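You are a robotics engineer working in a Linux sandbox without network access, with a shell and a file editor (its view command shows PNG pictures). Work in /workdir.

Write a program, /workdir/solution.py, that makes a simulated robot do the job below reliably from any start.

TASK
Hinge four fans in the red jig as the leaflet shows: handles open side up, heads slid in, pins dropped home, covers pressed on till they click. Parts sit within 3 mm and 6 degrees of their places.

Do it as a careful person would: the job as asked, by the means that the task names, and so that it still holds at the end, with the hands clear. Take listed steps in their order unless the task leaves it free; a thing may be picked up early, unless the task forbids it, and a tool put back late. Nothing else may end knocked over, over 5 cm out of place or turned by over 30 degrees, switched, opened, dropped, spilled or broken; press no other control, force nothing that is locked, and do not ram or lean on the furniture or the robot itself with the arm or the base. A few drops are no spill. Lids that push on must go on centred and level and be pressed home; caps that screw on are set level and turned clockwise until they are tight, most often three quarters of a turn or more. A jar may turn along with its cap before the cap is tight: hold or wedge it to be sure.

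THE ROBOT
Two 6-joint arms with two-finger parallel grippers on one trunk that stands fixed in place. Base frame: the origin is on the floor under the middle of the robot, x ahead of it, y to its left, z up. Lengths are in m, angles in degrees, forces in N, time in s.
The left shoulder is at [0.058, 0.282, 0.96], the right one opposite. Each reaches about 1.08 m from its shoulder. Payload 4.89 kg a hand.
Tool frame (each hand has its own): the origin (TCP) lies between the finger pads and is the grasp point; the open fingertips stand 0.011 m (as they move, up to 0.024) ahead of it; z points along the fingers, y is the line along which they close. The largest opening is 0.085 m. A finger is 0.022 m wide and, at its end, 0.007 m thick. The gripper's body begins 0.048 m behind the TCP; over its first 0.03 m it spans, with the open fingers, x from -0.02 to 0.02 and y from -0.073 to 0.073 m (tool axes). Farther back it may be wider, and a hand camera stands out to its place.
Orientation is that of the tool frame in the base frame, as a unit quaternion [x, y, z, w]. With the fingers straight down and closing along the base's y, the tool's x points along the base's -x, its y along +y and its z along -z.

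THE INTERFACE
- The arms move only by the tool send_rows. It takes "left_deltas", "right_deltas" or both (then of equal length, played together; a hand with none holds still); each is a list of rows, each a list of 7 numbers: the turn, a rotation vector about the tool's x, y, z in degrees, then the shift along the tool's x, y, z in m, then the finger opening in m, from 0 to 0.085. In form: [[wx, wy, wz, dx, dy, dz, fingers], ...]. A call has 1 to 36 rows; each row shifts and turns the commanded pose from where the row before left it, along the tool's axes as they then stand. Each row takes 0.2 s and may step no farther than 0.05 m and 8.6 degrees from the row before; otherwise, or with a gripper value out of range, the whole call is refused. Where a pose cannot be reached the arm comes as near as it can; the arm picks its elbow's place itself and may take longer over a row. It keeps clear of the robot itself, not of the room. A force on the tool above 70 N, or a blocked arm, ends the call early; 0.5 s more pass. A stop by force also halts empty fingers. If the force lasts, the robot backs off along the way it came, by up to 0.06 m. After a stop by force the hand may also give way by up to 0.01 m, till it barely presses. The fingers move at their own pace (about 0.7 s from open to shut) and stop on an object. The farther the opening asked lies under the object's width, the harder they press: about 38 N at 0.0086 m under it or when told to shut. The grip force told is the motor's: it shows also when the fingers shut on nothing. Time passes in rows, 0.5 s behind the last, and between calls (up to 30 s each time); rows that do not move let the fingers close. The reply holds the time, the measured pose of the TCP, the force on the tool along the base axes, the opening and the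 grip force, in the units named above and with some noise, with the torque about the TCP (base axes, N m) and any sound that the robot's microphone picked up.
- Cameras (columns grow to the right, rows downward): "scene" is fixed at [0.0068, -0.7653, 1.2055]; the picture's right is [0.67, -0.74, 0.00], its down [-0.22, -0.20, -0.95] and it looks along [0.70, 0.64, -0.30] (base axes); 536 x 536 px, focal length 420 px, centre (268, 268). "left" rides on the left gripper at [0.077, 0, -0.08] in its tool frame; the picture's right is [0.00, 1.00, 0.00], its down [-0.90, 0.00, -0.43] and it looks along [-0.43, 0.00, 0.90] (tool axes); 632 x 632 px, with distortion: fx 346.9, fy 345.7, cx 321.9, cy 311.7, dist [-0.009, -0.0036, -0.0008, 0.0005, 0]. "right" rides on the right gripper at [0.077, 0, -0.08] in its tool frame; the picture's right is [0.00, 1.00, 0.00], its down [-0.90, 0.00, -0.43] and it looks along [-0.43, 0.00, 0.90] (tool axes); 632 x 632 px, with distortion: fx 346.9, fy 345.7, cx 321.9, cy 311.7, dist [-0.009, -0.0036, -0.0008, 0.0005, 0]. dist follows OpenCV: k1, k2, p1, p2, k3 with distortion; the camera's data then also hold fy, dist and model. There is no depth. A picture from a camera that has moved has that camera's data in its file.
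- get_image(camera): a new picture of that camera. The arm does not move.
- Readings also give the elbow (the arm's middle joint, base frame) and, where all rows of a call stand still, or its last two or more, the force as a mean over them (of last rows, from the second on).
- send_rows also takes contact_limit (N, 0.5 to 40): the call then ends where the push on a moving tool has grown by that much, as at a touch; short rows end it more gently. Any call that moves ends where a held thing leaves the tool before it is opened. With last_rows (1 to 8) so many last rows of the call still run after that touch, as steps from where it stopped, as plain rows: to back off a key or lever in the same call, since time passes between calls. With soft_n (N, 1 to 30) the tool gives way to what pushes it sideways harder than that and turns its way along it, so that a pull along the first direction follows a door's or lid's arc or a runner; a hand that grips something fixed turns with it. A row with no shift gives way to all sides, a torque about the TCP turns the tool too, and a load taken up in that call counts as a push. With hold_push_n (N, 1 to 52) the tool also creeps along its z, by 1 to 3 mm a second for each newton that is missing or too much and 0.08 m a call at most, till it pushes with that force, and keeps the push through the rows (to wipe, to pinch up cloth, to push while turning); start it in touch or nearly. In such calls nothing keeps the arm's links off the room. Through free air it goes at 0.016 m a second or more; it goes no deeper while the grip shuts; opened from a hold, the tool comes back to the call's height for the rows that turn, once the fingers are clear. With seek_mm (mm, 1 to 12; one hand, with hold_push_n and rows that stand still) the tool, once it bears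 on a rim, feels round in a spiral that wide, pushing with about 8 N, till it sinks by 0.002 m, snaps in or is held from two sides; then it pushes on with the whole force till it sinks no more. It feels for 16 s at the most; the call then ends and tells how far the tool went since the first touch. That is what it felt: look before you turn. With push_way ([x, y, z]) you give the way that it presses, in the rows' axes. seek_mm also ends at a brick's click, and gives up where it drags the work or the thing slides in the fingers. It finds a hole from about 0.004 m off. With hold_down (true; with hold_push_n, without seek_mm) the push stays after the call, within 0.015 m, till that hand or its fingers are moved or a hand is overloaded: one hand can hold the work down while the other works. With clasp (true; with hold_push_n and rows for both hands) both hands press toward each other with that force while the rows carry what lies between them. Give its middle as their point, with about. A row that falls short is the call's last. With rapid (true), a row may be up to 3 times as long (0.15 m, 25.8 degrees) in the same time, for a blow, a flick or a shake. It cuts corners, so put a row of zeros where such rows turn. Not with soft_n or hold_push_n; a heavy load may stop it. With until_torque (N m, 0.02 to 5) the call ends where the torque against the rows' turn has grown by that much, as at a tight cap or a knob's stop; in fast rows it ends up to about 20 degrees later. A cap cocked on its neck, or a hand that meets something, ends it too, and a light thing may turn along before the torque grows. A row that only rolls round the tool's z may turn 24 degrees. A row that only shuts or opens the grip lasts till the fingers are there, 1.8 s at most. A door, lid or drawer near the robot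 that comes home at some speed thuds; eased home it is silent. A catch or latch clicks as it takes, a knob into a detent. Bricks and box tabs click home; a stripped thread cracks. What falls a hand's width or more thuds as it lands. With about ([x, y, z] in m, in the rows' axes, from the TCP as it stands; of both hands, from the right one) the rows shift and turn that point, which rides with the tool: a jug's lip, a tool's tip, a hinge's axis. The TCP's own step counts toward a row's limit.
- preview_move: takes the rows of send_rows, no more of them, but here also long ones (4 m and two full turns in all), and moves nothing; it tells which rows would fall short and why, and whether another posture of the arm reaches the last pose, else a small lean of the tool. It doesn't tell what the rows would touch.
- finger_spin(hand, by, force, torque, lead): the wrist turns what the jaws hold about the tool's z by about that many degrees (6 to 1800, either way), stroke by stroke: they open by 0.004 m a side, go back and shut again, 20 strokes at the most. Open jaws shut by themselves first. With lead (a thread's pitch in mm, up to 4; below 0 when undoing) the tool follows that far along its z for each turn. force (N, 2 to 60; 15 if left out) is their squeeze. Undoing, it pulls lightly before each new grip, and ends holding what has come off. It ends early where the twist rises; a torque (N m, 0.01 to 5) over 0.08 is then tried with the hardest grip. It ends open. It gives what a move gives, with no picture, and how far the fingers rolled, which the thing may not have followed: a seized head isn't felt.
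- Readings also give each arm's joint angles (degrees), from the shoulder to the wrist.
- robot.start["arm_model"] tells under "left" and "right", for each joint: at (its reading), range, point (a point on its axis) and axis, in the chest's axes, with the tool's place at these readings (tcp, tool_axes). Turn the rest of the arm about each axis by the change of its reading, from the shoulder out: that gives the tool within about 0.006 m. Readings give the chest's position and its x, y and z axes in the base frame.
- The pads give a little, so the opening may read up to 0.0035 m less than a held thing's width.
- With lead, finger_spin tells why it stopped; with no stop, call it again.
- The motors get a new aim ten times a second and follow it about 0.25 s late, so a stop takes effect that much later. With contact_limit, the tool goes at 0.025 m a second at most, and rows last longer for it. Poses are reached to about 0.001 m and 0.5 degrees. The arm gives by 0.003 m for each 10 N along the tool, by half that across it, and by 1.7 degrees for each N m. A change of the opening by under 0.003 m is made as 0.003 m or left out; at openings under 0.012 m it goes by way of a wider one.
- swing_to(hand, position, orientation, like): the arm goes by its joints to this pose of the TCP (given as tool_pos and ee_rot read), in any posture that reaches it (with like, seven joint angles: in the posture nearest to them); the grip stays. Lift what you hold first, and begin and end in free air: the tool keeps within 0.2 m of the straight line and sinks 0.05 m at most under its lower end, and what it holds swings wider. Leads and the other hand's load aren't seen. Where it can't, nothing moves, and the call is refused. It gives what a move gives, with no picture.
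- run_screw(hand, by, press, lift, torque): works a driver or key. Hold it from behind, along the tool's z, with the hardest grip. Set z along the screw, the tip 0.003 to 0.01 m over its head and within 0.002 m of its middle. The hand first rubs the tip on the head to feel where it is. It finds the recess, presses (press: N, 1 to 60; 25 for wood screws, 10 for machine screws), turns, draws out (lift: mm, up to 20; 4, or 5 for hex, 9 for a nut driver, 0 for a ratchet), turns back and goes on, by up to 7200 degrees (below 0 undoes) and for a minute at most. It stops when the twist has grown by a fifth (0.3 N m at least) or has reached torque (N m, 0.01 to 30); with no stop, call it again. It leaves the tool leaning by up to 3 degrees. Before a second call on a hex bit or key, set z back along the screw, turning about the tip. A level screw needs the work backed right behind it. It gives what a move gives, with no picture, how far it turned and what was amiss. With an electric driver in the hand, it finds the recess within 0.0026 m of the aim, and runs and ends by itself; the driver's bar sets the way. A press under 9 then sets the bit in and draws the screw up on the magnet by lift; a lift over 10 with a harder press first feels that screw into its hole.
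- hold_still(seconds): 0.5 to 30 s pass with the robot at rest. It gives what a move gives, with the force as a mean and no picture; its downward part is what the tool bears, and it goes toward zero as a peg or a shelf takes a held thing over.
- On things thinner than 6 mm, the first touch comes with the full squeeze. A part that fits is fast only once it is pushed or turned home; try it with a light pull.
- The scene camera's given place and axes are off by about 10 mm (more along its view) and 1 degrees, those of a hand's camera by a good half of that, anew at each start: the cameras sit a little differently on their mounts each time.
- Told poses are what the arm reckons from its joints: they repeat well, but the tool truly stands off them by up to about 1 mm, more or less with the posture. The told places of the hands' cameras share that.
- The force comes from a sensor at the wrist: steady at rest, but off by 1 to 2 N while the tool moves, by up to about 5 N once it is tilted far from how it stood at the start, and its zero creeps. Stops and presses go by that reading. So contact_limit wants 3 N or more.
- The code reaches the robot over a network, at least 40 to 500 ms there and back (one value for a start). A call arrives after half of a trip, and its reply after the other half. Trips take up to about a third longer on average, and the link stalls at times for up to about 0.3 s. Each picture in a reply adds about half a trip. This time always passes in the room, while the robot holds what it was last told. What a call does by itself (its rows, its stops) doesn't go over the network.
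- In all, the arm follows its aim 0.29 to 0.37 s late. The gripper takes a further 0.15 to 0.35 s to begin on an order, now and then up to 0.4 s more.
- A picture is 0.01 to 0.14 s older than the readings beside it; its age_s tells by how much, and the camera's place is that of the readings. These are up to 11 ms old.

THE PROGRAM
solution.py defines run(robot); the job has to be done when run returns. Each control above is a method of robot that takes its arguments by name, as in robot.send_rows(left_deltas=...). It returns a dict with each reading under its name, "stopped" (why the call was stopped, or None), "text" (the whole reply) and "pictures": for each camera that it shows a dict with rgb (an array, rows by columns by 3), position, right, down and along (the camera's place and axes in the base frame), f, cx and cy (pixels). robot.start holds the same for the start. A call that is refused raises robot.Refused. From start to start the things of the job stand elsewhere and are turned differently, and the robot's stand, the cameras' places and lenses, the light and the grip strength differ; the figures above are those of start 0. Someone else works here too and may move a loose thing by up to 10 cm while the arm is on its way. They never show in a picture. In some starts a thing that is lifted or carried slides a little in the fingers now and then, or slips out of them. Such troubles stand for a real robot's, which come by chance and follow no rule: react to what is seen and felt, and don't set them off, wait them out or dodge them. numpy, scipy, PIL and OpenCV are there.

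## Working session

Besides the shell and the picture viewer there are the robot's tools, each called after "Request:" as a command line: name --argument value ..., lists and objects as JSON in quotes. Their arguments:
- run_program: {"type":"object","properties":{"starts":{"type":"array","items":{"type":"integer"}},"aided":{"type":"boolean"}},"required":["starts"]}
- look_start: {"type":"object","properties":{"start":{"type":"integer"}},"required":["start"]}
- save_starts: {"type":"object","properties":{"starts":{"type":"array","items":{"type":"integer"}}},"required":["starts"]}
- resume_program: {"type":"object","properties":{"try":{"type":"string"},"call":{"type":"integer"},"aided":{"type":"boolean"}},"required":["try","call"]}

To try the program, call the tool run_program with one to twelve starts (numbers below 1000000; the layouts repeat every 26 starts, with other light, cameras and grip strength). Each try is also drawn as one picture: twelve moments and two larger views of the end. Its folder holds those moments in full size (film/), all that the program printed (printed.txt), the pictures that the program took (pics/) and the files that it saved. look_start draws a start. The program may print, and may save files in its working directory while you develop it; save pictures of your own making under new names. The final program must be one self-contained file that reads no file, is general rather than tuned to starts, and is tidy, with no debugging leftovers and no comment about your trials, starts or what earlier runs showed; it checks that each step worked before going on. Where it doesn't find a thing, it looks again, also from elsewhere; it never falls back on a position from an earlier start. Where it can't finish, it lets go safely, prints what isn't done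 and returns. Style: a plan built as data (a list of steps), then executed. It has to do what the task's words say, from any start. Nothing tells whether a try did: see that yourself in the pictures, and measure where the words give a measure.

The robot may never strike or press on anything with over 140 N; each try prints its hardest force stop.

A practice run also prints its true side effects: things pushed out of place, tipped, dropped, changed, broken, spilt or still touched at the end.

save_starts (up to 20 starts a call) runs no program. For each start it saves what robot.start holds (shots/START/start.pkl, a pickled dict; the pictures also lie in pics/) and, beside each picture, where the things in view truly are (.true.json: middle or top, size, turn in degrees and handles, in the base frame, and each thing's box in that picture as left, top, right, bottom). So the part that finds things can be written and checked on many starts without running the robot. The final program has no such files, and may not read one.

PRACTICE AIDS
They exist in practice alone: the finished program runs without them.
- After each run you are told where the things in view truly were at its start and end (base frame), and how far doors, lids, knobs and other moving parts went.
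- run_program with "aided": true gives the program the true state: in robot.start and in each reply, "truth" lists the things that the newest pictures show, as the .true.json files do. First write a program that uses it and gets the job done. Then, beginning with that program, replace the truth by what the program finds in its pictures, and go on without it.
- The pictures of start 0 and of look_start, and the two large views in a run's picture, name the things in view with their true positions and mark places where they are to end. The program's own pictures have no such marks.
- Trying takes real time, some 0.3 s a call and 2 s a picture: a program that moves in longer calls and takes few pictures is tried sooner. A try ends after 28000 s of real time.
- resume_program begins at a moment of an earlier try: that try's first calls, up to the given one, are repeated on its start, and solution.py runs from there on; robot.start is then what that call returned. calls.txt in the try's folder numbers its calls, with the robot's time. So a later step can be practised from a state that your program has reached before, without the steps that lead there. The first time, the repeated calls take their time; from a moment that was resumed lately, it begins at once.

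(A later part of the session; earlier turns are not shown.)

```bash
cd /workdir; cat src/a_geometry.py src/b_shapes.py src/c_vision.py
```

```text
"""Hinge four fans in the red jig: handles in, heads slid on, pins dropped, covers pressed on.

Lengths are in millimetres and angles in degrees; a pose is a 4 x 4 matrix. Once the jig is
found, everything is reckoned in its frame: z up from the bench, x away from the robot.
"""
from collections import Counter, namedtuple
from contextlib import suppress
from dataclasses import dataclass
from functools import cache, cached_property
from itertools import product

import cv2
import numpy as np
from scipy.ndimage import uniform_filter
from scipy.optimize import least_squares
from scipy.spatial.transform import Rotation


class Trouble(Exception):
    """A step did not work."""


# ---------------------------------------------------------------------------- geometry

X, Y, Z = np.eye(3)
NONE, ORIGIN = np.zeros(3), np.eye(4)
DOWN = np.diag([-1.0, 1.0, -1.0, 1.0])


def frame(position=NONE, rotvec=NONE):
    """The pose with this position and rotation vector."""
    pose = np.eye(4)
    pose[:3, :3] = cv2.Rodrigues(np.radians(np.array(rotvec, float)))[0]
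    pose[:3, 3] = position
    return pose


def shift(x=0.0, y=0.0, z=0.0):
    return frame((x, y, z))


def turn(axis, angle):
    return frame(NONE, axis * angle)


def frames(twists):
    """A stack of poses from rows of position and rotation vector."""
    poses = np.tile(ORIGIN, (len(twists), 1, 1))
    poses[:, :3, :3] = Rotation.from_rotvec(twists[:, 3:], degrees=True).as_matrix()
    poses[:, :3, 3] = twists[:, :3]
    return poses


def grid(x=(0,), y=(0,), z=(0,), roll=(0,), pitch=(0,), yaw=(0,)):
    """Moves: all combinations of the given values along and about x, y and z."""
    return frames(np.array(list(product(x, y, z, roll, pitch, yaw)), float))


def span(reach, step):
    return np.arange(-reach, reach + 1e-6, step)


def inverse(pose):
    return np.linalg.inv(pose)


def apply(pose, points):
    """Points carried by a pose, or by each of a stack of poses."""
    moved = np.asarray(points, float) @ np.swapaxes(pose[..., :3, :3], -1, -2)
    return moved + (pose[:, None, :3, 3] if pose.ndim == 3 else pose[:3, 3])


def twist(pose):
    """Position and rotation vector of a pose, as six numbers."""
    return np.r_[pose[:3, 3], Rotation.from_matrix(pose[:3, :3]).as_rotvec(degrees=True)]


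def apart(a, b):
    """Distance and angle between two poses."""
    step = twist(inverse(a) @ b)
    return np.linalg.norm(step[:3]), np.linalg.norm(step[3:])


def sits(pose, seat, distance, angle):
    """Whether a pose is within this distance and angle of another."""
    off = apart(pose, seat)
    return off[0] < distance and off[1] < angle


def unit(vectors):
    return vectors / np.maximum(np.linalg.norm(vectors, axis=-1, keepdims=True), 1e-9)


def wrap(angle):
    return (angle + 180.0) % 360.0 - 180.0


def heading(pose):
    return np.degrees(np.arctan2(pose[..., 1, 0], pose[..., 0, 0]))


def leaning(tool):
    """The angle of the fingers from straight down."""
    return np.degrees(np.arccos(np.clip(-tool[..., 2, 2], -1, 1)))


def pointing(yaw=0.0, tilt=0.0):
    """Tool axes with the fingers down, turned by yaw and tilted to point away from the camera's side."""
    return turn(Z, yaw) @ turn(Y, -tilt) @ DOWN


def levelled(pose, point=NONE):
    """In the frame of a pose: the frame at the point whose axes are the world's."""
    level = inverse(pose)
    level[:3, 3] = point
    return level


def about(point, moves):
    """The moves, made about this point instead of the origin."""
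    return shift(*point) @ moves @ shift(*-np.array(point))


def outside(gaps):
    """Distance from a box, given how far a point lies beyond each pair of its faces."""
    return np.linalg.norm(np.maximum(gaps, 0), axis=-1) + np.minimum(gaps.max(-1), 0)


class Box:
    """A box between two corners, given in the frame of a pose. Its edges along z may be rounded."""

    def __init__(self, low, high, pose=ORIGIN, radius=0.0):
        self.low, self.high = np.minimum(low, high).astype(float), np.maximum(low, high).astype(float)
        self.pose, self.back, self.radius = pose, inverse(pose), radius
        self.corners = apply(pose, list(product(*zip(self.low, self.high))))

    def moved(self, pose, margin=0.0):
        return Box(self.low - margin, self.high + margin, pose @ self.pose, self.radius)

    def lattice(self, step=14.0):
        """Points spread evenly over and through the box."""
        counts = np.ceil((self.high - self.low) / step).astype(int) + 1
        points = np.array(list(product(*map(np.linspace, self.low, self.high, counts))))
        inset = self.radius * (X + Y)
        core = np.clip(points, self.low + inset, self.high - inset)
        length = np.minimum(np.linalg.norm(points - core, axis=1, keepdims=True), self.radius)
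        return apply(self.pose, core + length * unit(points - core))

    def distance(self, points):
        """Distance of points from the box, below zero inside."""
        local = apply(self.back, points)
        gaps = np.maximum(self.low - local, local - self.high)
        if self.radius:
            gaps = np.stack([outside(gaps[..., :2] + self.radius) - self.radius, gaps[..., 2]], -1)
        return outside(gaps)

    def hides(self, eye, points):
        """Which of the points lie behind the box, seen from the eye."""
        local = apply(self.back, points)
        ray = apply(self.back, eye) - local + 1e-9
        a, b = (self.low - local) / ray, (self.high - local) / ray
        enter, leave = np.minimum(a, b).max(-1), np.maximum(a, b).min(-1)
        return (leave > np.maximum(enter, 0.005)) & (enter < 1)


def room_round(points, sizes, obstacles):
    """For each row of balls, the least distance of any of them from the obstacles, up to 20."""
    flat, sizes = points.reshape(-1, 3), np.broadcast_to(sizes, points.shape[:2]).ravel()
    order = np.argsort(flat[:, 2] - sizes)
    flat, sizes, room = flat[order], sizes[order], np.full(len(order), 20.0)
    x, y, bottoms, reach = flat[:, 0].copy(), flat[:, 1].copy(), flat[:, 2] - sizes, sizes + 20
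    for box in obstacles:
        low, high = box.corners.min(0), box.corners.max(0)
        few = slice(np.searchsorted(bottoms, high[2] + 20))
        near = np.flatnonzero((y[few] > low[1] - reach[few]) & (y[few] < high[1] + reach[few]))
        near = near[(x[near] > low[0] - reach[near]) & (x[near] < high[0] + reach[near])]
        room[near] = np.minimum(room[near], box.distance(flat[near]) - sizes[near])
    room[order] = room.copy()
    return room.reshape(points.shape[:2]).min(1)


# ---------------------------------------------------------------------------- the things' shapes

FRONT, BACK, GRAZING, NOT_BACK, ALWAYS = (0.18, 2), (-2, -0.03), (-0.05, 0.05), (-0.03, 2), (-2, 2)


class Shape:
    """What a camera sees of a thing: points on its edges, in the thing's own frame.

    Each point has the edge's direction (none on a curved face, where the edge is the
    skyline) and the way to the brighter side (none if unknown). It shows while, for each
    of its two faces, the cosine between the normal and the way to the camera is within limits.
    """

    def __init__(self, layer, solids, screens=()):
        self.layer, self.solids, self.screens = layer, list(solids), list(screens)
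        self.table = np.zeros((0, 19))

    def add(self, points, along, bright, face=NONE, limits=ALWAYS, other=NONE, other_limits=ALWAYS):
        columns = points, along, bright, face, limits, other, other_limits
        rows = np.hstack([np.broadcast_to(column, (len(points), np.shape(column)[-1])) for column in columns])
        self.table = np.vstack([self.table, rows])

    def line(self, a, b, count, *looks):
        self.add(*straight(a, b, count), *looks)

    def rim(self, points, along, face, other, pale=True):
        """An edge between two faces: a skyline while one of them shows, a crease while both do."""
        self.add(points, along, -other * pale, other, BACK, face, NOT_BACK)
        self.add(points, along, -face * pale, face, BACK, other, FRONT)
        self.add(points, along, (face - other) * pale, face, FRONT, other, FRONT)

    def seen_from(self, eye, up):
        """Points, their edges' directions and bright sides that show from the eye, with the light from above."""
        points, along, bright, face, limits, other, other_limits = np.split(self.table, [3, 6, 9, 12, 14, 17], axis=1)
        ray, shown = unit(eye - points), np.ones(len(points), bool)
        for normal, (least, most) in ((face, limits.T), (other, other_limits.T)):
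            cosine = (ray * normal).sum(1)
            shown &= (cosine > least) & (cosine < most)
        for box in self.screens:
            shown[shown] = ~box.hides(eye, points[shown])
        along = np.where(along.any(1, keepdims=True), along, np.cross(face, ray))
        crease = (limits[:, 0] == FRONT[0]) & (other_limits[:, 0] == FRONT[0])
        bright = bright * np.where(crease, np.round(bright @ up), 1)[:, None]
        return points[shown], along[shown], bright[shown]


def straight(a, b, count):
    """Points and directions along a line."""
    a, b = np.array(a, float), np.array(b, float)
    return a + np.outer((np.arange(count) + 0.5) / count, b - a), np.tile(unit(b - a), (count, 1))


def arc(centre, radius, count, start=0.0, end=360.0, u=X, v=Y):
    """Points, directions and outward normals along an arc in the plane of u and v."""
    angle = np.radians(start + (end - start) * (np.arange(count) + 0.5) / count)[:, None]
    out = np.cos(angle) * u + np.sin(angle) * v
    return np.array(centre) + radius * out, np.cos(angle) * v - np.sin(angle) * u, out


def rounded(middle, radius, straights, start):
    """The same round a half-round end on the +x side of the middle, with straight sides back to start."""
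    x, y, z = middle
    pieces = [arc(middle, radius, 12, -90, 90)]
    for side in (1, -1):
        points, along = straight((start, y + side * radius, z), (x, y + side * radius, z), straights)
        pieces.append((points, along, np.tile(side * Y, (straights, 1))))
    return [np.vstack(piece) for piece in zip(*pieces)]


def stadium(half_length, radius, z):
    """The same round a bar with two half-round ends."""
    half = rounded((half_length - radius, 0, z), radius, 8, 0)
    return [np.vstack([piece, piece * (-1, -1, 1)]) for piece in half]


LANES = (135.0, 45.0, -45.0, -135.0)     # pocket centres along the jig's y
PLATE = Box((-65.6, -184.5, 0), (143.4, 184.5, 6))
POCKET_FLOOR, WALL_TOP = 15.0, 28.0
HANDLE_TOP, HINGE_X = 39.3, 46.0         # the handle's top face and its pin hole
LUG_HOLE = np.array([-42.5, 4.6, 8.0])   # from the middle of the head's drum
DRUM = 28.0
PIN_LENGTH = 32.0
BOLTS = [Box((x - 6, y - 6, 6), (x + 6, y + 6, 8), radius=6) for x in (-40, 30) for y in (-90, 90)]


def jig_shape():
    """Origin on the bench under the middle of the pockets, x towards the rails."""
    walls = []
    for y in LANES:
        walls += [Box((-64, y + s * 11, 0), (57, y + s * 20, WALL_TOP)) for s in (1, -1)]
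        walls += [Box((-64, y - 20, 0), (-57, y + 20, WALL_TOP)), Box((57, y - 20, 0), (61, y + 20, 22)),
                  Box((63, y + 23.5, 0), (142, y + 29.5, 16)), Box((63, y - 32.5, 0), (142, y - 38.5, 16))]
    jig = Shape('red', [PLATE] + walls, [wall.moved(ORIGIN, -0.6) for wall in walls])
    (near, right, _), (far, left, top) = PLATE.low, PLATE.high
    jig.line((near, right, top), (near, left, top), 30, X, -X, BACK)
    jig.line((far, right, top), (far, left, top), 30, -X, X, BACK)
    for s in (1, -1):
        jig.line((near, s * left, top), (far, s * left, top), 20, -s * Y, s * Y, BACK)
    for y in LANES:
        for s in (1, -1):
            for offset, z, *looks in ((20, WALL_TOP, Z, s * Y, FRONT), (20, WALL_TOP, -s * Y, s * Y, BACK),
                                      (20, top, s * Y, s * Y, FRONT), (11, 26.5, Z, -s * Y, FRONT)):
                jig.line((-57, y + s * offset, z), (57, y + s * offset, z), 10, *looks)
            jig.line((57, y + s * 13, WALL_TOP), (57, y + s * 20, WALL_TOP), 2, -X)
            inner, outer = y - 4.5 + s * 28, y - 4.5 + s * 34
            for offset, z, *looks in ((outer, 16, Z, s * Y, FRONT), (outer, top, s * Y, s * Y, FRONT),
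                                      (inner, 14.5, Z, -s * Y, FRONT), (inner, top, -s * Y, -s * Y, FRONT)):
                jig.line((63, offset, z), (142, offset, z), 6, *looks)
        for x, half, z, *looks in ((-64.1, 20, WALL_TOP, X), (-64.1, 20, top, -X, -X, FRONT),
                                   (-57, 10, 26.5, Z, X, FRONT), (61, 20, 22, -X), (61, 20, top, X, X, FRONT)):
            jig.line((x, y - half, z), (x, y + half, z), 6, *looks)
    return jig


def handle_shape():
    """Origin under its middle, x towards the fork, z to the open side."""
    fork, floor, ceiling = 35.0, 11.1, 27.5
    handle = Shape('grey', [Box((-56.5, -10.5, 0), (56.5, 10.5, HANDLE_TOP), radius=10.5)],
                   [Box((-46, -10, 0.6), (fork - 0.5, 10, 38.7)), Box((fork, -7, 0.6), (53, 7, floor - 0.6)),
                    Box((fork, -7, ceiling + 0.6), (53, 7, 38.7))])
    for z, face in ((HANDLE_TOP, Z), (0.4, -Z)):
        points, along, out = stadium(56.4, 10.5, z)
        handle.rim(points, along, face, out)
    for z, face in ((floor, Z), (ceiling, -Z)):
        points, along, out = rounded((HINGE_X, 0, z), 10.5, 2, fork)
        handle.rim(points[::2], along[::2], face, out[::2])
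    for x, heights, start in ((-46, np.linspace(4, 35, 6), 90), (46, (3, 8, 31, 36), -90)):
        for z in heights:
            points, _, out = arc((x, 0, z), 10.5, 31, start, start + 180)
            handle.add(points, NONE, -out, out, GRAZING)
    handle.add(*arc((HINGE_X, 0, HANDLE_TOP), 3.9, 16), Z, FRONT)
    for s in (1, -1):
        handle.rim(*straight((fork, s * 10.5, floor), (fork, s * 10.5, ceiling), 5), s * Y, X)
        handle.line((-50.9, s * 4.3, HANDLE_TOP), (15, s * 4.3, HANDLE_TOP), 12, s * Y, Z, FRONT)
    handle.line((-50.9, -3, HANDLE_TOP), (-50.9, 3, HANDLE_TOP), 4, -X, Z, FRONT)
    handle.line((15, -3, HANDLE_TOP), (15, 3, HANDLE_TOP), 4, X, Z, FRONT)
    return handle


def head_shape():
    """Origin in the middle of the drum, which lies along y with the grille at +y; the lug points along -x."""
    x, y, z = LUG_HOLE
    drum = Box((-DRUM, -DRUM, -27.5), (DRUM, DRUM, 27.5), turn(X, 90), DRUM)
    head = Shape('grey', [drum, Box((-50.2, y - 7.6, -z), (-20, y + 7.6, z), radius=7.5)],
                 [Box((-19, -26, -19), (19, 26, 19), turn(Y, angle)) for angle in (0, 30, 60)]
                 + [Box((-47, y - 6, 0.5 - z), (-20, y + 6, z - 0.5))])
    for along_drum in np.linspace(-16, 16, 9):
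        points, _, out = arc((0, along_drum, 0), DRUM + 0.2, 72, u=X, v=Z)
        head.add(points, NONE, -out, out, GRAZING)
    points, along, out = arc((0, 20.1, 0), DRUM + 0.2, 36, u=X, v=Z)
    head.add(points, along, -Y, out, (0.3, 2))
    for s, radius, end in ((1, 26.4, 27.6), (-1, 24.9, -26.9)):
        for rim, distance, limits in ((radius, end, (-0.7, -0.03)), (radius + 0.6, end - s, (0.1, 0.7)),
                                      (DRUM, s * 22.5, (0.7, 2)), (DRUM, s * 22.5, (-2, -0.7))):
            points, along, out = arc((0, distance, 0), rim, 36, u=X, v=Z)
            if limits[0] > 0:
                head.add(points, along, -out, s * Y, limits, out, BACK)
            else:
                head.add(points, along, -s * Y, s * Y, limits, out, NOT_BACK)
    for s in (1, -1):
        head.add(*arc((x, y, s * z), 2.5, 14), s * Z, FRONT)
        points, along, out = (piece * (-1, 1, 1) for piece in rounded((-x, y, s * z), 7.6, 5, 31))
        head.rim(points, along, s * Z, out)
    return head


def cover_shape():
    """Origin in the middle of its top face; underneath it has a rib."""
    cover = Shape('grey', [Box((-56.5, -10.3, -3), (56.5, 10.3, 0), radius=10.3), Box((-15, -3.8, -6), (15, 3.8, -3))],
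                  [Box((-50, -9, -2.2), (50, 9, -0.4))])
    for z, face in ((0.0, Z), (-2.6, -Z)):
        points, along, out = stadium(55.9, 10.2, z)
        cover.add(points, along, NONE, out, BACK, face, NOT_BACK)
    for s in (1, -1):
        for z, limits in ((-6, ALWAYS), (-3, FRONT)):
            cover.line((-14, s * 3.8, z), (14, s * 3.8, z), 7, NONE, s * Y, limits, -Z, FRONT)
            cover.line((s * 14.7, -3, z), (s * 14.7, 3, z), 2, NONE, s * X, limits, -Z, FRONT)
    return cover


def pin_shape(layer):
    """Origin in the middle of its head's top, the shank along -z. Being shiny, it has no bright side in grey."""
    pin = Shape(layer, [Box((-3.5, -3.5, -2.5), (3.5, 3.5, 0), radius=3.5),
                        Box((-2, -2, -PIN_LENGTH), (2, 2, -2.5), radius=2)], [Box((-2.3, -2.3, -2), (2.3, 2.3, -0.5))])
    pale = layer != 'grey'
    points, along, out = arc((0, 0, -0.3), 3.3, 20)
    pin.add(points, along, -out * pale, Z, FRONT, out, BACK if pale else ALWAYS)
    pin.add(points, along, -Z * pale, Z, (-2, FRONT[0]), out, (0.4, 2))
    for radius, top, bottom, count in ((3.3, -0.7, -2.2, 6), (1.9, -5, -28, 12), (1.3, -30.9, -31.1, 2)):
        for z in np.linspace(top, bottom, count):
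            points, _, out = arc((0, 0, z), radius, 63)
            pin.add(points, NONE, -out * pale, out, GRAZING, Z, (-0.96, 0.96))
    points, along, out = arc((0, 0, 0.5 - PIN_LENGTH), 0.9, 8)
    pin.add(points, along, Z * pale, out, (0.25, 2))
    return pin


JIG = jig_shape()
BENCH_EDGE = -175.0

# What stands about the jig and is to be left alone.
SURROUNDINGS = [
    Box((BENCH_EDGE, -2000, -40), (1500, 2000, 0)),                                 # the bench
    Box((-4, -182, 0), (8, 250, 305), shift(174, 0, 4) @ turn(Y, 30)),              # the leaflet
    Box((174, -178, 0), (370, 246, 9)),                                             # its foot
    Box((-26, 564, 0), (46, 674, 165)), Box((-14, 577, 165), (34, 684, 278)),       # the spray bottle
    Box((305, 250, 0), (390, 450, 20)), Box((415, -600, 0), (600, 600, 270)),       # boxes and cartons
    Box((165, 520, 0), (370, 770, 65)),                                             # finished fans
    Box((250, -400, 0), (440, -170, 28)),                                           # the scale
]


# ---------------------------------------------------------------------------- pictures

def fingertip(gap):
    """How far the fingertips stand ahead of the TCP at this opening."""
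    return np.sqrt(57.5 ** 2 - (gap / 2 - 5.5) ** 2) - 33.0


def finger_boxes(gap):
    """Boxes round the palm, the fingers and their links, in the tool frame."""
    inner, tip = gap / 2, fingertip(gap)
    link = shift(0, 13, -77.5) @ turn(X, -np.degrees(np.arcsin((inner - 5.5) / 57.5)))
    finger = [Box((-12, inner, tip - 38), (12, inner + 13, tip + 0.5)),
              Box((-15, inner - 1, tip - 62), (15, inner + 33, tip - 33)),
              Box((-20, -7, 0), (20, 7, 64), link),
              Box((-13, inner + 19, -95), (13, max(inner + 33, 64), tip - 44))]
    return finger + [box.moved(turn(Z, 180)) for box in finger] + [Box((-38, -38, -130), (38, 38, -63))]


def redness(rgb):
    return np.clip((rgb[..., 0] - rgb[..., 1:].max(2)) / (rgb[..., 0] + 25) * 5 - 0.6, 0, 1)


def paleness(rgb):
    """From 0 on the mat and the jig to 1 on white and grey plastic."""
    pale = cv2.GaussianBlur(rgb[..., ::2].min(2), (0, 0), 1)
    return np.clip(np.log2(np.maximum(pale, 70) / 70), 0, 1)


def thinness(rgb):
    """1 on narrow things that stand out from what is round them and are not red."""
    ratio = (cv2.GaussianBlur(rgb, (0, 0), 0.7) + 25) / (cv2.medianBlur(rgb.astype(np.uint8), 25) + np.float32(25))
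    return np.clip(np.abs(np.log(ratio)).max(2) / 0.3 - 0.2, 0, 1) * (1 - redness(rgb))


LAYERS = {'red': lambda rgb: rgb[..., 0].copy(), 'grey': lambda rgb: rgb.mean(2), 'redness': redness,
          'pale': paleness, 'thin': thinness, 'streak': lambda rgb: 40 * thinness(rgb)}


def sample(picture, pixels):
    pixels = pixels.astype(np.float32)
    return cv2.remap(picture, pixels[..., 0], pixels[..., 1], cv2.INTER_LINEAR)


class View:
    """One picture of a hand's camera."""

    def __init__(self, picture, arm):
        axes = np.column_stack([picture['right'], picture['down'], picture['along']])
        self.told = arm.placed(picture['position'], Rotation.from_matrix(axes))
        if arm.mount is None:
            arm.mount = inverse(arm.pose) @ self.told
        self.arm, self.tool, self.rgb = arm, self.told @ inverse(arm.mount), np.asarray(picture['rgb'])
        self.fingers = [box.moved(self.tool, 0.5) for box in finger_boxes(arm.width)]
        self.focal = np.array([picture['f'], picture.get('fy', picture['f'])])
        self.centre = np.array([picture['cx'], picture['cy']])
        self.lens = np.array(picture.get('dist', np.zeros(5)), float)
        self.layers = {}

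    @property
    def pose(self):
        return self.told @ self.arm.mount_error

    def project(self, points):
        pose = self.pose
        local = (points - pose[:3, 3]) @ pose[:3, :3]
        depth = np.maximum(local[..., 2], 1e-3)
        x, y = np.clip(local[..., 0] / depth, -2, 2), np.clip(local[..., 1] / depth, -2, 2)
        k1, k2, p1, p2, k3 = self.lens
        r2 = x * x + y * y
        gain = 1 + r2 * (k1 + r2 * (k2 + r2 * k3))
        bent = np.stack([x * gain + 2 * p1 * x * y + p2 * (r2 + 2 * x * x),
                         y * gain + 2 * p2 * x * y + p1 * (r2 + 2 * y * y)], -1)
        return bent * self.focal + self.centre

    def shows(self, points, screens=()):
        """Which of the points lie in the picture, with neither the fingers nor a screen before them."""
        pixels, eye = self.project(points), self.pose[:3, 3]
        shown = ((pixels > 6) & (pixels < np.array(self.rgb.shape[1::-1]) - 7)).all(-1)
        for box in self.fingers + list(screens):
            shown &= ~box.hides(eye, points)
        return shown

    def free_of(self, boxes):
        """A picture that is 1 where neither the fingers nor any of the boxes show, else 0."""
        free = np.ones(self.rgb.shape[:2], np.float32)
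        for box in self.fingers + boxes:
            points = box.lattice(box.radius / 2 or 100)
            points = points[apply(inverse(self.pose), points)[:, 2] > 1]
            if len(points):
                cv2.fillConvexPoly(free, cv2.convexHull(self.project(points).astype(np.int32)), 0.0)
        return free

    def layer(self, name):
        if name not in self.layers:
            self.layers[name] = LAYERS[name](self.rgb.astype(np.float32))
        return self.layers[name]

    def edges(self, shape, pose, screens=()):
        """The shape's edge points that show, with their pixels, normals in the picture and bright sides."""
        points, along, bright = shape.seen_from(apply(inverse(pose), self.pose[:3, 3]), pose[2, :3])
        points, along, bright = apply(pose, points), along @ pose[:3, :3].T, bright @ pose[:3, :3].T
        shown = self.shows(points, screens)
        points, along, bright = points[shown], along[shown], bright[shown]
        pixels = self.project(points)
        normals = unit(self.project(points + 0.1 * along) - pixels) @ np.array([[0.0, 1.0], [-1.0, 0.0]])
        sides = np.sign(((self.project(points + 0.1 * bright) - pixels) * normals).sum(1))
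        return points, pixels, normals, sides

    def nearest_edges(self, name, pixels, normals, sides, reach):
        """Offset and contrast of the best brightness step along each normal, and where all is glaring white."""
        steps = np.arange(-reach - 1, reach + 1.01, 0.5)
        line = pixels[:, None] + steps[:, None] * normals[:, None]
        across = (normals[:, ::-1] * (1, -1))[:, None]
        spots = [(line + k * across).astype(np.float32) for k in (-1, 0, 1)]
        profile = sum(cv2.remap(self.layer(name), s[..., 0], s[..., 1], cv2.INTER_CUBIC) for s in spots) / 3
        slope = profile[:, 2:] - profile[:, :-2]
        slope = np.where(sides[:, None] == 0, np.abs(slope), slope * sides[:, None])
        before, at, after = slope[:, :-2], slope[:, 1:-1], slope[:, 2:]
        worth = np.where((at >= before) & (at > after), np.sqrt(np.maximum(at, 0)), 0)
        worth = worth * np.exp(-0.5 * (steps[2:-2] / reach) ** 2)
        best = np.arange(len(pixels)), worth.argmax(1)
        bend = np.minimum(before[best] - 2 * at[best] + after[best], -1e-6)
        offsets = steps[2:-2][best[1]] + np.clip(0.25 * (before[best] - after[best]) / bend, -0.5, 0.5)
        return offsets, np.where(worth[best] > 0, at[best], 0), profile.min(1) > 238


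class Fit(namedtuple('Fit', 'pose score count')):
    """A pose, the share of the shape's edge points that have an edge under them, and how many points show."""

    @property
    def merit(self):
        return (self.score - 0.4) * self.count


LEAST_CONTRAST = 4.0


def fit(shape, pose, views, slack, reaches=(4, 3, 2, 1.5, 1.5), screens=(), pivot=ORIGIN):
    """Move the shape until its edges lie on those in the pictures.

    slack tells how far it may be off, along and about the axes of the pivot, a frame that rides on the shape.
    """
    start, stiffness = pose @ pivot, 1 / np.array(slack, float) ** 2
    score = count = 0
    for reach in reaches:
        axes, rows = pose @ pivot, [np.zeros((0, 9))]
        for view in views:
            points, pixels, normals, sides = view.edges(shape, pose, screens)
            if len(points):
                pull = np.stack([((view.project(points + 0.1 * axis) - pixels) * normals).sum(1) * 10
                                 for axis in axes[:3, :3].T], 1)
                rows.append(np.column_stack([pull, np.radians(np.cross(apply(inverse(axes), points), pull)),
                                             *view.nearest_edges(shape.layer, pixels, normals, sides, reach)]))
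        rows = np.vstack(rows)
        slopes, offsets, found, glare = rows[:, :6], rows[:, 6], rows[:, 7] > LEAST_CONTRAST, rows[:, 8] > 0
        drift, step = twist(inverse(start) @ axes), np.zeros(6)
        for width in (1.0, 0.5, 0.25, 0.2, 0.2):
            weights = found / (1 + ((offsets - slopes @ step) / (width * reach)) ** 2)
            step = np.linalg.solve(slopes.T @ (slopes * weights[:, None]) + np.diag(stiffness),
                                   slopes.T @ (weights * offsets) - stiffness * drift)
        pose = axes @ frame(step[:3], step[3:]) @ inverse(pivot)
        near = np.maximum(0.7, 0.3 * np.linalg.norm(slopes[:, :3], axis=1))
        hits = found & (np.abs(offsets - slopes @ step) < near)
        count = (hits | ~glare).sum()
        score = hits.sum() / max(count, 20)
    return Fit(pose, score, count)


def hunt(shape, pose, views, moves, blur=2.0, screens=()):
    """The pose after that one of the moves which lays the shape best on the pictures' edges."""
    total = np.zeros(len(moves))
    for view in views:
        points, _, normals, sides = view.edges(shape, pose, screens)
        if not len(points):
            continue
        few = slice(None, None, 1 + len(points) // 250)
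        soft = cv2.GaussianBlur(view.layer(shape.layer), (0, 0), blur)
        pixels = view.project(apply(pose @ moves, apply(inverse(pose), points[few])))
        slope = sum(sample(cv2.Sobel(soft, -1, 1 - k, k, scale=blur / 8), pixels) * normals[few, k] for k in (0, 1))
        total += np.tanh(np.where(sides[few] == 0, np.abs(slope), slope * sides[few]) / 12).sum(1)
    return pose @ moves[total.argmax()]


class Sheet:
    """A level sheet of square cells, onto which pictures are laid."""

    def __init__(self, middle, half_x, half_y, cell):
        self.cell = cell
        x, y = np.meshgrid(span(half_x, cell), span(half_y, cell))
        self.points = np.stack([x, y, 0 * x], -1) + middle

    def laid(self, view, name):
        """The layer seen from straight above, and where the picture has it."""
        pixels = view.project(self.points)
        return sample(view.layer(name), pixels), sample(view.free_of([]), pixels) > 0.99


def rotated(pattern, angle):
    middle = (np.array(pattern.shape[::-1]) - 1) / 2
    return cv2.warpAffine(pattern, cv2.getRotationMatrix2D(tuple(middle), -angle, 1), pattern.shape[::-1])
```

```bash
cd /workdir; cat src/d_arm.py src/e_parts.py
```

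```text
# ---------------------------------------------------------------------------- the arms

UPPER_ARM, FOREARM, SIDEWAYS, WRIST, HAND, LINK = 425.0, 392.0, 134.0, 100.0, 242.0, 46.0
FULL_STRETCH = 809.0      # shoulder to wrist, short of a straight elbow
OPEN, PAD = 85.0, 11.0    # the widest opening, and half the width of a finger
BENCH = 760.0             # about the height of the bench; the jig then tells it exactly
ROOM = 12.0               # kept free round the arm and its load on the way
UNSEEN = Box((BENCH_EDGE, -2000, 0), (1500, 2000, 70))      # holds the parts, wherever they may lie

Posture = namedtuple('Posture', 'spare stretch links')


def hand_balls(gap):
    """Balls (x, y, z, radius) that fill the gripper, its camera and its flange, in the tool frame."""
    inner, tip = gap / 2, fingertip(gap)
    finger = [(x, inner + out, tip - 1, 1) for x in (-10, 10) for out in (1, 6)]
    finger += [(x, inner + 3.5, tip - 3.5, 3.5) for x in (-7.5, -2.5, 2.5, 7.5)]
    finger += [(x, inner + 6, tip - back, 6) for x in (-6, 6) for back in (12, 22, 32)]
    finger += [(x, inner + out, tip - back, 9) for x in (-5, 5) for out, back in ((10, 42), (24, 51))]
    finger += [(x, inner + 7, tip - 45, 7) for x in (-13, 13)]
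    finger += [(0, 0.5 * inner + 36, tip - 64, 14), (0, 55, -78, 17), (0, 20, -72, 22)]
    body = [(0, 0, z, 42) for z in range(-95, -245, -28)]
    body += [(x, 0, z, 21) for x, z in ((79, -90), (84, -100), (65, -107), (48, -113))] + [(-40, 0, -98, 26)]
    return np.array(finger + [(x, -y, z, r) for x, y, z, r in finger] + body, float)


def hand_boxes(gap):
    """Boxes round the same."""
    return finger_boxes(gap) + [Box((-42, -42, -245), (42, 42, -63), radius=42),
                                Box((30, -22, -134), (105, 22, -69)), Box((-66, -26, -124), (-30, 26, -72))]


class Arm:
    """One arm: where it can go, how it gets there, what it holds and what it last felt."""

    def __init__(self, robot, name):
        self.robot, self.name, self.side = robot, name, 1 if name == 'left' else -1
        self.origin = ORIGIN
        self.base = 1000 * np.add(robot.start['chest position'], robot.start['arm_model'][name]['point'][0])
        self.home = shift(*self.base + (420, 0, 170)) @ pointing()
        self.heard = ''
        self.read(robot.start)
        self.aim, self.gap = self.pose, min(self.width, OPEN)
        self.mount, self.mount_error = None, ORIGIN
        self.load, self.hold, self.taken_at = None, None, None
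        self.reckon_from(shift(z=BENCH))

    def reckon_from(self, origin):
        """From now on give all poses in the frame of this one."""
        back = inverse(origin)
        self.origin, self.home, self.pose, self.aim = (back @ p for p in (self.origin, self.home, self.pose, self.aim))
        self.base = apply(back, self.base)

    def placed(self, position, rotation):
        return self.origin @ frame(1000 * np.array(position), rotation.as_rotvec(degrees=True))

    def read(self, reply):
        own = {key[len(self.name) + 1:]: value for key, value in reply.items() if key.startswith(self.name)}
        self.pose = self.placed(own['tool_pos'], Rotation.from_quat(own['ee_rot']))
        self.width, self.force, self.stopped = 1000 * own['grip_width'], np.array(own['ft_force']), reply['stopped']
        self.heard += ' '.join(line for line in reply['text'].splitlines() if line.startswith('heard'))

    def posture(self, poses):
        """For a stack of tool poses: the reach to spare (below zero: none), the stretch, points along the links."""
        z = poses[:, :3, 2]
        centre = poses[:, :3, 3] - HAND * z - self.base
        radius = np.sqrt(np.maximum(centre[:, 0] ** 2 + centre[:, 1] ** 2 - SIDEWAYS ** 2, 1.0))
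        azimuth = np.arctan2(centre[:, 1], centre[:, 0]) + self.side * np.arctan2(SIDEWAYS, radius)
        left = np.stack([-np.sin(azimuth), np.cos(azimuth), 0 * azimuth], 1)
        link = unit(np.cross(z, left))
        inner = centre - WRIST * link
        outer = inner + self.side * SIDEWAYS * left
        stretch = np.linalg.norm(outer, axis=1)
        share = np.minimum((stretch ** 2 + UPPER_ARM ** 2 - FOREARM ** 2) / (2 * stretch), UPPER_ARM)[:, None]
        elbow = unit(outer) * share + np.cross(unit(outer), left) * np.sqrt(UPPER_ARM ** 2 - share ** 2)
        roll = np.degrees(np.arccos(np.clip(-(poses[:, :3, 0] * link).sum(1), -1, 1)))
        bend = np.degrees(np.arccos(np.minimum(np.abs((z * left).sum(1)), 1)))
        spare = np.min([FULL_STRETCH - stretch, stretch - 250, 5 * (171 - roll), 5 * (bend - 22)], 0)
        links = ((elbow, outer, 9), (outer + self.side * 15 * left, inner, 5), (inner, centre, 4))
        points = np.stack([a + k * (b - a) for a, b, count in links for k in np.linspace(0, 1, count)], 1)
        return Posture(spare, stretch, self.base + points)

    def clearance(self, poses, balls, obstacles):
        """For each pose, the least distance of the links and of the hand's balls from the obstacles."""
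        links = self.posture(poses).links
        sizes = np.r_[balls[:, 3], np.full(links.shape[1], LINK)]
        return room_round(np.concatenate([apply(poses, balls[:, :3]), links], 1), sizes, obstacles)

    def boxes(self):
        """The hand and the links as they now stand, for the other arm to keep clear of."""
        cubes = [Box(point - LINK, point + LINK) for point in self.posture(self.aim[None]).links[0]]
        return cubes + [box.moved(self.aim) for box in hand_boxes(self.width)]

    def load_points(self):
        return apply(inverse(self.hold.pose), self.load.hull)

    def bulk(self):
        """The hand's balls together with its load."""
        if self.load is None:
            return np.vstack([hand_balls(self.gap), hand_balls(self.width)])
        return np.vstack([hand_balls(self.width), np.pad(self.load_points(), ((0, 0), (0, 1)))])

    def has_grip(self):
        """Whether the fingers are stopped by something short of the opening asked."""
        return self.width > self.gap + 2.5

    def between(self, a, b, step=40.0):
        """Poses on the straight way from a to b, with the hand rolling the way round that its joint allows."""
        ends = []
        for pose in (a, b):
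            lean = unit(np.cross(-Z, pose[:3, 2])) * leaning(pose)
            out = pose[:3, 3] - HAND * pose[:3, 2] - self.base
            ahead = np.degrees(np.arctan2(out[1], out[0]) + self.side * SIDEWAYS / np.hypot(*out[:2]))
            ends.append(np.r_[pose[:3, 3], lean, ahead + wrap(heading(frame(NONE, -lean) @ pose @ DOWN) - ahead)])
        change = ends[1] - ends[0]
        count = int(max(np.linalg.norm(change[:3]) / step, np.linalg.norm(change[3:]) / 7.5)) + 1
        states = [ends[0] + change * (k + 1) / count for k in range(count)]
        return [frame(state[:3], state[3:6]) @ pointing(state[6]) for state in states]

    def drawn_in(self, poses, least=0.0):
        """A pose or a stack of them moved towards the arm's base: by least, and on until within reach."""
        stack = np.array(poses).reshape(-1, 4, 4)
        inward = unit((self.base - stack[:, :3, 3]) * (1, 1, 0))
        stack[:, :3, 3] += least * inward
        for _ in range(5):
            stack[:, :3, 3] += np.maximum(self.posture(stack).stretch - FULL_STRETCH + 1, 0)[:, None] * inward
        return stack.reshape(np.shape(poses))

    def flight(self, marks, obstacles, ceiling):
        """A way through the marks that is raised just clear of what lies under it. None if there is none."""
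        track = np.array(marks[:1] + [pose for a, b in zip(marks, marks[1:]) for pose in self.between(a, b, 20)])
        if self.load is None:
            obstacles = obstacles + [UNSEEN]
        else:
            track[1:-1, 2, 3] += ROOM + 1 - apply(track[1:-1], self.load_points())[..., 2].min(1)
        balls, heights = self.bulk(), np.full(len(track), np.inf)
        for rise in range(0, ceiling, 4):
            low = np.isinf(heights)
            if low.any():
                poses = self.drawn_in(shift(z=rise) @ track[low])
                heights[low] = np.where(self.clearance(poses, balls, obstacles) > ROOM, poses[:, 2, 3], np.inf)
        if np.isinf(heights).any():
            return None
        rows = np.arange(len(track))
        track[:, 2, 3] = (heights - 12 * np.maximum(np.abs(rows - rows[:, None]) - 1, 0)).max(1)
        way = self.drawn_in(track)
        if self.posture(way).spare.min() < 0 or self.clearance(way, balls, obstacles).min() < ROOM - 3:
            return None
        if self.load is not None:
            fronts = apply(way, self.load_points())[..., 0].min(1)
            if fronts.min() < min(BENCH_EDGE + 15, fronts[0] - 5):
                return None
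        return self.between(marks[0], way[0], 12) + list(way) + [way[-1]] + self.between(way[-1], marks[-1], 12)

    def route(self, goal, obstacles, detours=()):
        """A way to the goal: by one of the detours, straight, or swung in towards the arm's base."""
        swings = [[self.drawn_in(end, inward) for end in (self.aim, goal)] for inward in (45, 100, 200)]
        tries = product((110, 320), [*detours, [], *swings]) if self.posture(goal[None]).spare[0] > 0 else ()
        ways = (self.flight([self.aim, *marks, goal], obstacles, ceiling) for ceiling, marks in tries)
        return next(filter(None, ways), None)

    def play(self, poses, rest=0, **options):
        """Send the tool through the poses; False if the move was stopped on the way."""
        rows, aims = [], [self.aim]
        for pose in list(poses) + [poses[-1] if poses else self.aim] * rest:
            for part in [pose] if sits(pose, aims[-1], 48, 8.4) else self.between(aims[-1], pose):
                step = twist(inverse(aims[-1]) @ part)
                rows.append([*map(float, step[3:]), *map(float, step[:3] / 1000), self.gap / 1000])
                aims.append(part)
        for first in range(0, len(rows), 36):
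            self.read(self.robot.send_rows(**{self.name + '_deltas': rows[first:first + 36]}, **options))
            if self.stopped:
                self.aim = self.pose
                return False
        # The rows are steps, so the aim kept here is drawn to where the tool has come to rest.
        lag = twist(inverse(aims[-1]) @ self.pose)
        share = 0.0 if not rest else 1.0 if np.linalg.norm(lag[:3]) > 1.5 else 0.4
        self.aim = aims[-1] @ frame(share * lag[:3], share * lag[3:])
        return True

    def slide(self, goal, step=20.0, rest=0, **options):
        return self.play(self.between(self.aim, goal, step), rest, **options)

    def set_fingers(self, gap):
        self.gap = float(np.clip(gap, 0, OPEN))
        return self.play([], rest=3)

    def travel(self, goal, obstacles, detours=()):
        """Go to the goal through free air."""
        way = self.route(goal, obstacles, detours)
        if way is None:
            raise Trouble(f'the {self.name} arm finds no free way')
        arrived = self.play(way, rest=2)
        if arrived and 1.5 < apart(self.pose, goal)[0] < 12:
            arrived = self.slide(goal, rest=2)
        if not arrived or apart(self.pose, goal)[0] > 4:
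            raise Trouble(f'the {self.name} arm was held up: {self.stopped}')

    def look(self):
        view = View(self.robot.get_image(camera=self.name)['pictures'][self.name], self)
        self.pose = view.tool
        return view

    def viewpoint(self, target, distance, yaw=0.0, tilt=0.0):
        """The tool pose within reach from which the camera best looks at the target."""
        turned = pointing(yaw, tilt)
        camera = turned @ self.mount
        return self.drawn_in(shift(*(target - distance * camera[:3, 2] - camera[:3, 3])) @ turned)


# ---------------------------------------------------------------------------- the parts

PLAY = 10.0     # the fingers open this much wider than a part

Leg = namedtuple('Leg', 'offset force short')       # of the way into a seat: how hard, and how short it may stop
Start = namedtuple('Start', 'pose play dislike')    # a part is gripped as if it lay in this pose


@dataclass(eq=False)
class Hold:
    """The tool's pose in the frame of a part, and the part's width between the pads."""
    pose: np.ndarray
    width: float
    dislike: float = 0.0

    @property
    def tips(self):
        """The corners of the fingertips in the tool frame."""
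        return np.array([(x, y, fingertip(self.width)) for x in (-PAD, PAD) for y in (-self.width / 2, self.width / 2)])

    @cached_property
    def sweep(self):
        """Balls in the part's frame that fill the hand as it comes in and shuts."""
        stages = [(hand_balls(self.width + play), self.pose @ shift(z=-back)) for play, back in ((0, 0), (PLAY, 0), (PLAY, 25))]
        return np.vstack([np.c_[apply(pose, balls[:, :3]), balls[:, 3]] for balls, pose in stages])


def holds(places, width, depths, tilts):
    """Grips from above across the y axis of each place, with the pads' lowest corner at each depth under it."""
    found = []
    for place, (rank, depth), tilt, flip in product(places, enumerate(depths), sorted(set(tilts)), (0, 180)):
        sine, cosine = abs(np.sin(np.radians(tilt))), np.cos(np.radians(tilt))
        inset = min(PAD, depth / max(2 * sine, 1e-6))
        tips = shift(np.sign(tilt) * (inset - PAD), 0, (depth - inset * sine) / cosine - fingertip(width))
        found.append(Hold(place @ pointing(0, tilt) @ tips @ turn(Z, flip), width, 3 * rank + (place[0, 3] / 28) ** 2))
    return found


def both_ways(*angles):
    return [sign * angle for angle in angles for sign in (1, -1)]


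def bar(x, y, start, end, radius):
    """Distance from a round-ended bar along x, below zero inside."""
    return np.hypot(x - np.clip(x, start, end), y) - radius


def lattice(shape, step):
    return np.vstack([box.lattice(step) for box in shape.solids])


class Part:
    """A part in the pose in which it was last seen. Each kind of part tells:

    marks, face, size, turns  light and dark marks on a level face, its middle and size, the turns to try
    supply, height, stand     where such parts are laid out (x, y, half sizes), how high, and on what
    distance, slack, good     from how far to look, how far a guess may be off, the score of a true fit
    cue, cell, outline        for one astray: the layer in which it stands out, how finely to look, its edges
    twins, perches            the turns that leave it looking alike, and how it may come to lie on a handle
    middle, rests, holds      its middle, how it lies on the bench (the usual way first), how it is gripped
    seat, spins, most_drop    its place on the handle, the turns that suit it, from how high it may fall in
    entry, legs, nudges       from where it goes in, along which way, and the shifts to try if it jams
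    tolerance                 how far off its seat it may then lie, along and about the axes
    """
    stand, perches, spins, most_drop, creep = (), (), (0,), 0.0, (3.0, 5.0)
    cue, cell, twins, seated_slack = 'pale', 2.5, grid(roll=(0, 180)), None
    nudges = (0, 0), (0, 0), (0, 0.8), (0, -0.8), (0.8, 0), (-0.8, 0)

    def __init__(self, pose):
        self.pose, self.lane = pose, None
        self.astray, self.lost, self.searches = False, False, 0

    def boxes(self, margin=0.0):
        return [box.moved(self.pose, margin) for box in self.shape.solids]

    @property
    def centre(self):
        return apply(self.pose, self.middle)

    @classmethod
    def fitted(cls, pose, views, screens=(), slack=None):
        """The fit from this pose or, if that is poor, from the likeliest one close by."""
        pivot = levelled(pose, cls.middle)
        found = fit(cls.shape, pose, views, slack or cls.slack, screens=screens, pivot=pivot)
        if found.score > cls.good:
            return found
        near = hunt(cls.shape, pose, views, pivot @ grid(span(4.5, 1.5), span(4.5, 1.5), yaw=span(6, 2)) @ inverse(pivot))
        again = fit(cls.shape, near, views, slack or cls.slack, screens=screens, pivot=pivot)
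        return again if again.merit > found.merit else found

    def plainest(self, pose):
        """Of the poses that are the same for such a part, the one to go by."""
        return pose

    def starts(self):
        """Ways to come at the part, the plainest first."""
        return [Start(self.pose @ turn(Z, spin), play, abs(spin) / 50 + (play < PLAY))
                for play in (PLAY, 4.0) for spin in self.spins]

    def sits_in(self, seat):
        """Whether the part lies in the seat, if perhaps not yet pressed home."""
        face = shift(*self.face)
        return all(np.abs(twist(inverse(seat @ face) @ self.pose @ face)) < self.tolerance)

    def detours(self, end):
        """Ways to the end over the jig, as lists of poses: lengthwise, so that a fall does not upset the part."""
        if abs(self.pose[1, 3] - end[1, 3]) < 70:
            return []
        quarter = 90 * np.sign(wrap(heading(self.pose) - heading(end)) or 1)
        return [[shift(y=y - end[1, 3]) @ end @ turn(Z, sign * quarter)
                 for y in (np.clip(self.pose[1, 3], -230, 230), end[1, 3])] for sign in (1, -1)]


class Handle(Part):
    name = 'handle'
    shape = outline = handle_shape()
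    twins = np.array([turn(axis, 180) for axis in (NONE, X, Y, Z)])
    hull, middle = lattice(shape, 14), (0, 0, HANDLE_TOP / 2)
    face, size, turns = (0, 0, HANDLE_TOP), 62, range(0, 360, 5)
    supply, height = (80, 370, 230, 200), 0.0
    distance, slack, good = 320, (3, 3, 0.7, 0.3, 0.3, 4), 0.75
    rests = ORIGIN, shift(z=10.5) @ turn(X, 90)
    holds = (holds(grid((-24, 0, 22), z=[HANDLE_TOP - 8]), 21, (12, 5), both_ways(0, 12, 24, 33, 41, 48))
             + holds(grid((-24, 0, 22), z=[HANDLE_TOP / 2], roll=(90, -90)), HANDLE_TOP, (6, 1), both_ways(0, 20, 40))
             + holds(grid((-24, 0, 22), z=[8], roll=[180]), 21, [8], both_ways(0, 20, 40)))
    seat, tolerance, entry = ORIGIN, (1.8, 1.8, 1.8, 2, 2, 2), shift(z=24)
    legs = Leg(shift(z=15), 10, 2), Leg(shift(z=-1), 10, 7.5)

    @staticmethod
    def marks(x, y):
        top, hole = bar(x, y, -46, 46, 10.5), bar(x, y, HINGE_X, HINGE_X, 3.9)
        return np.select([hole < 0, (np.abs(x + 18) < 33) & (np.abs(y) < 4.3), top < 0, top < 4], [-3, -1.2, 1, -0.4])

    @classmethod
    def fitted(cls, pose, views, screens=(), slack=None):
        """It is taken to lie the other way up only where the pictures clearly say so."""
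        same, over = (super(Handle, cls).fitted(pose @ twin, views, screens, slack)
                      for twin in about(cls.middle, Part.twins))
        return over if over.score > same.score - 0.03 and over.merit > same.merit + 12 * len(views) else same

    def starts(self):
        """Beyond the reach of a square grip the hand leans sideways, and the jaws roll the handle square."""
        point = np.add(self.middle, 4 * self.pose[2, :3])
        return super().starts() + [Start(self.pose @ about(point, turn(X, lean)), PLAY + 0.55 * abs(lean), (lean / 12) ** 2)
                                   for lean in both_ways(7, 13, 18, 23, 28, 33)]


class Head(Part):
    name = 'head'
    shape = outline = head_shape()
    twins = np.array([spin @ flip for spin in grid(pitch=range(0, 360, 30)) for flip in Part.twins])
    hull, middle = lattice(shape, 14), (0, 0, 0)
    face, size, turns = LUG_HOLE, 22, range(0, 360, 15)
    supply, height = (20, -320, 170, 150), 32.0
    stand = [Box((-68, -50, -32), (60, 50, -26)), Box((-50, -4, -32), (-34, 13, -8))]
    distance, slack, good = 280, (3, 3, 1, 0.5, 2, 8), 0.6
    rests = shift(z=DRUM) @ turn(Y, -24.4), shift(z=27.5) @ turn(X, 90), shift(z=DRUM)
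    holds = (holds(grid(pitch=range(-180, 180, 9)) @ shift(z=10), 55, (12, 3), [0])
             + holds(grid(pitch=(0, 45, 90, 135)) @ turn(X, 90) @ shift(z=21), 2 * DRUM, [8], both_ways(0, 25))
             + holds(grid(pitch=(0, 45, 90, 135)) @ turn(X, -90) @ shift(z=21), 2 * DRUM, [8], both_ways(0, 25)))
    seat, tolerance = shift(HINGE_X - LUG_HOLE[0], -LUG_HOLE[1], 19.3), (1.4, 1.4, 1.8, 4, 4, 4)
    entry = shift(24, 0, 20)
    legs = Leg(shift(24, 0, 12), 6, 2), Leg(shift(24, 0, 0.5), 6, 1.5), Leg(shift(-3, 0, 0.5), 5, 4.2)

    @staticmethod
    def marks(x, y):
        lug, hole = bar(x, y, 0, 12, 7.0), np.hypot(x, y)
        return np.select([hole < 2.2, hole < 3.4, lug < 0, (lug < 7) & (x < 6)], [-14, 0, 1, -0.25])

    @classmethod
    def fitted(cls, pose, views, screens=(), slack=None):
        swung = hunt(cls.shape, pose, views, about(LUG_HOLE, grid(yaw=span(30, 1.5))))
        fits = [super(Head, cls).fitted(guess, views, screens, slack) for guess in (pose, swung)]
        return max(fits, key=lambda found: found.score)

    def detours(self, end):
        """Behind the handles, over the rails."""
        return [[shift(8, np.clip(self.pose[1, 3], -215, 215) - end[1, 3]) @ end, shift(8) @ end]]


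class Pin(Part):
    name, shape, outline = 'pin', pin_shape('grey'), pin_shape('streak')
    cue, cell = 'thin', 1.25
    perches = [(shift(z=10), grid(z=np.arange(-10, 20))),
               (shift(2, 0, 2) @ turn(Y, 90), grid(span(1, 1), span(6, 1.5), np.arange(-10, 7, 2), span(45, 5)))]
    hull, middle = lattice(shape, 8), (0, 0, -PIN_LENGTH / 2)
    face, size, turns = NONE, 10, [0]
    supply, height = (-125, 0, 70, 200), 36.0
    stand = [Box((-24, -24, -36), (24, 24, -18))]
    distance, slack, good = 210, (2, 2, 0.7, 1, 1, 1), 0.45
    rests = shift(z=3.5) @ turn(Y, -87), shift(z=PIN_LENGTH)
    holds = (holds([shift(z=-1.25)], 7, (13.5, 6, 2), both_ways(0, 8, 16, 30))
             + holds([shift(z=-2.5) @ turn(Y, 90)], 7, (5, 2.7, 1.7), (0, 15, 28, 40, 52))
             + holds(grid(y=(0, 7.5, -7.5), z=[-16], pitch=[90]) @ turn(Z, 90), PIN_LENGTH, [2], [0]))
    seat, spins, most_drop = shift(HINGE_X, 0, HANDLE_TOP), sorted(range(-180, 180, 30), key=abs), 18.0
    entry, legs = shift(z=PIN_LENGTH + 7), (Leg(shift(z=PIN_LENGTH + 1.5), 6, 2), Leg(ORIGIN, 5, 2.5))
    nudges = (0, 0), (0, 0), (1.8, 0), (-1.8, 0), (3.6, 0), (-3.6, 0), (0, 1.8), (0, -1.8)
    tolerance, creep, forces, press_from = (2, 2, 20, 8, 8, 360), (0.1, 0.2), (8, 20), 22

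    @staticmethod
    def marks(x, y):
        return np.select([np.hypot(x, y) < 3.3, np.hypot(x, y) < 4.5, np.hypot(x, y) < 9], [1, 0, -0.2])

    def plainest(self, pose):
        """The pin is round, so its x axis is set upwards when it lies and ahead when it stands."""
        x, y, _ = pose[0 if abs(pose[2, 2]) > 0.9 else 2, :3]
        return pose @ turn(Z, np.degrees(np.arctan2(y, x)))

    @staticmethod
    def shows_flush(view, seat):
        """Whether the hole at the seat is filled by a pin's head, with nothing lying round it."""
        rings = np.array([arc(NONE, radius, 36)[0] for radius in (0.8, 1.6, 2.4, 6.5)])
        grey = sample(view.layer('grey'), view.project(apply(seat, rings)))
        white = np.median(grey[-1])
        return np.percentile(grey[:-1], 20) > 0.42 * white and grey[-1].min() > 0.75 * white

    def detours(self, end):
        """Along the front of the jig and up beside the lane, never over a handle's open slot."""
        beside = 0.0 if abs(end[1, 3]) < 90 else np.sign(end[1, 3]) * 172
        places = [(-85, self.pose[1, 3]), (-85, beside)] * int(self.pose[0, 3] < -66) + [(35, beside)]
        return [[shift(*np.subtract(place, end[:2, 3])) @ end for place in places]]


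class Cover(Part):
    name = 'cover'
    shape = outline = cover_shape()
    perches = [(shift(z=2), grid(span(42, 3), span(12, 2), yaw=span(24, 3)))]
    hull, middle = lattice(shape, 14), (0, 0, -1.5)
    face, size, turns = NONE, 68, range(-90, 90, 5)
    supply, height = (-80, 330, 110, 180), 17.0
    stand = [Box((-48, -34, -17), (48, 34, -11)), Box((-48, -34, -17), (-28, 34, -3)), Box((28, -34, -17), (48, 34, -3))]
    distance, slack, good = 300, (3, 3, 0.7, 0.3, 0.3, 4), 0.75
    rests = shift(z=6),
    holds = (holds(grid((-26, 0, 26)), 20.4, (8.5, 5, 2.3), both_ways(0, 10, 22, 35))
             + holds(grid((-26, 0, 26), z=[-3], roll=[180]), 20.4, (5, 2.3), both_ways(0, 10, 22)))
    seat, tolerance, most_drop = shift(z=HANDLE_TOP + 3), (2, 1.5, 4, 6, 4, 2), 9.0
    seated_slack, forces, press_from = (2, 2, 2, 2, 2, 3), (30, 50), 10
    entry, legs = shift(0, -24, 20), (Leg(shift(z=20), 6, 2), Leg(shift(z=9), 6, 2), Leg(ORIGIN, 4, 2.6))

    @staticmethod
    def marks(x, y):
        top = bar(x, y, -46, 46, 10.3)
        return np.select([top < 0, top < 2, top < 10], [1, 0, -1])

    def plainest(self, pose):
        return pose @ turn(Z, 180 * (pose[:3, 0] @ self.pose[:3, 0] < 0))


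KINDS = Handle, Head, Pin, Cover
```

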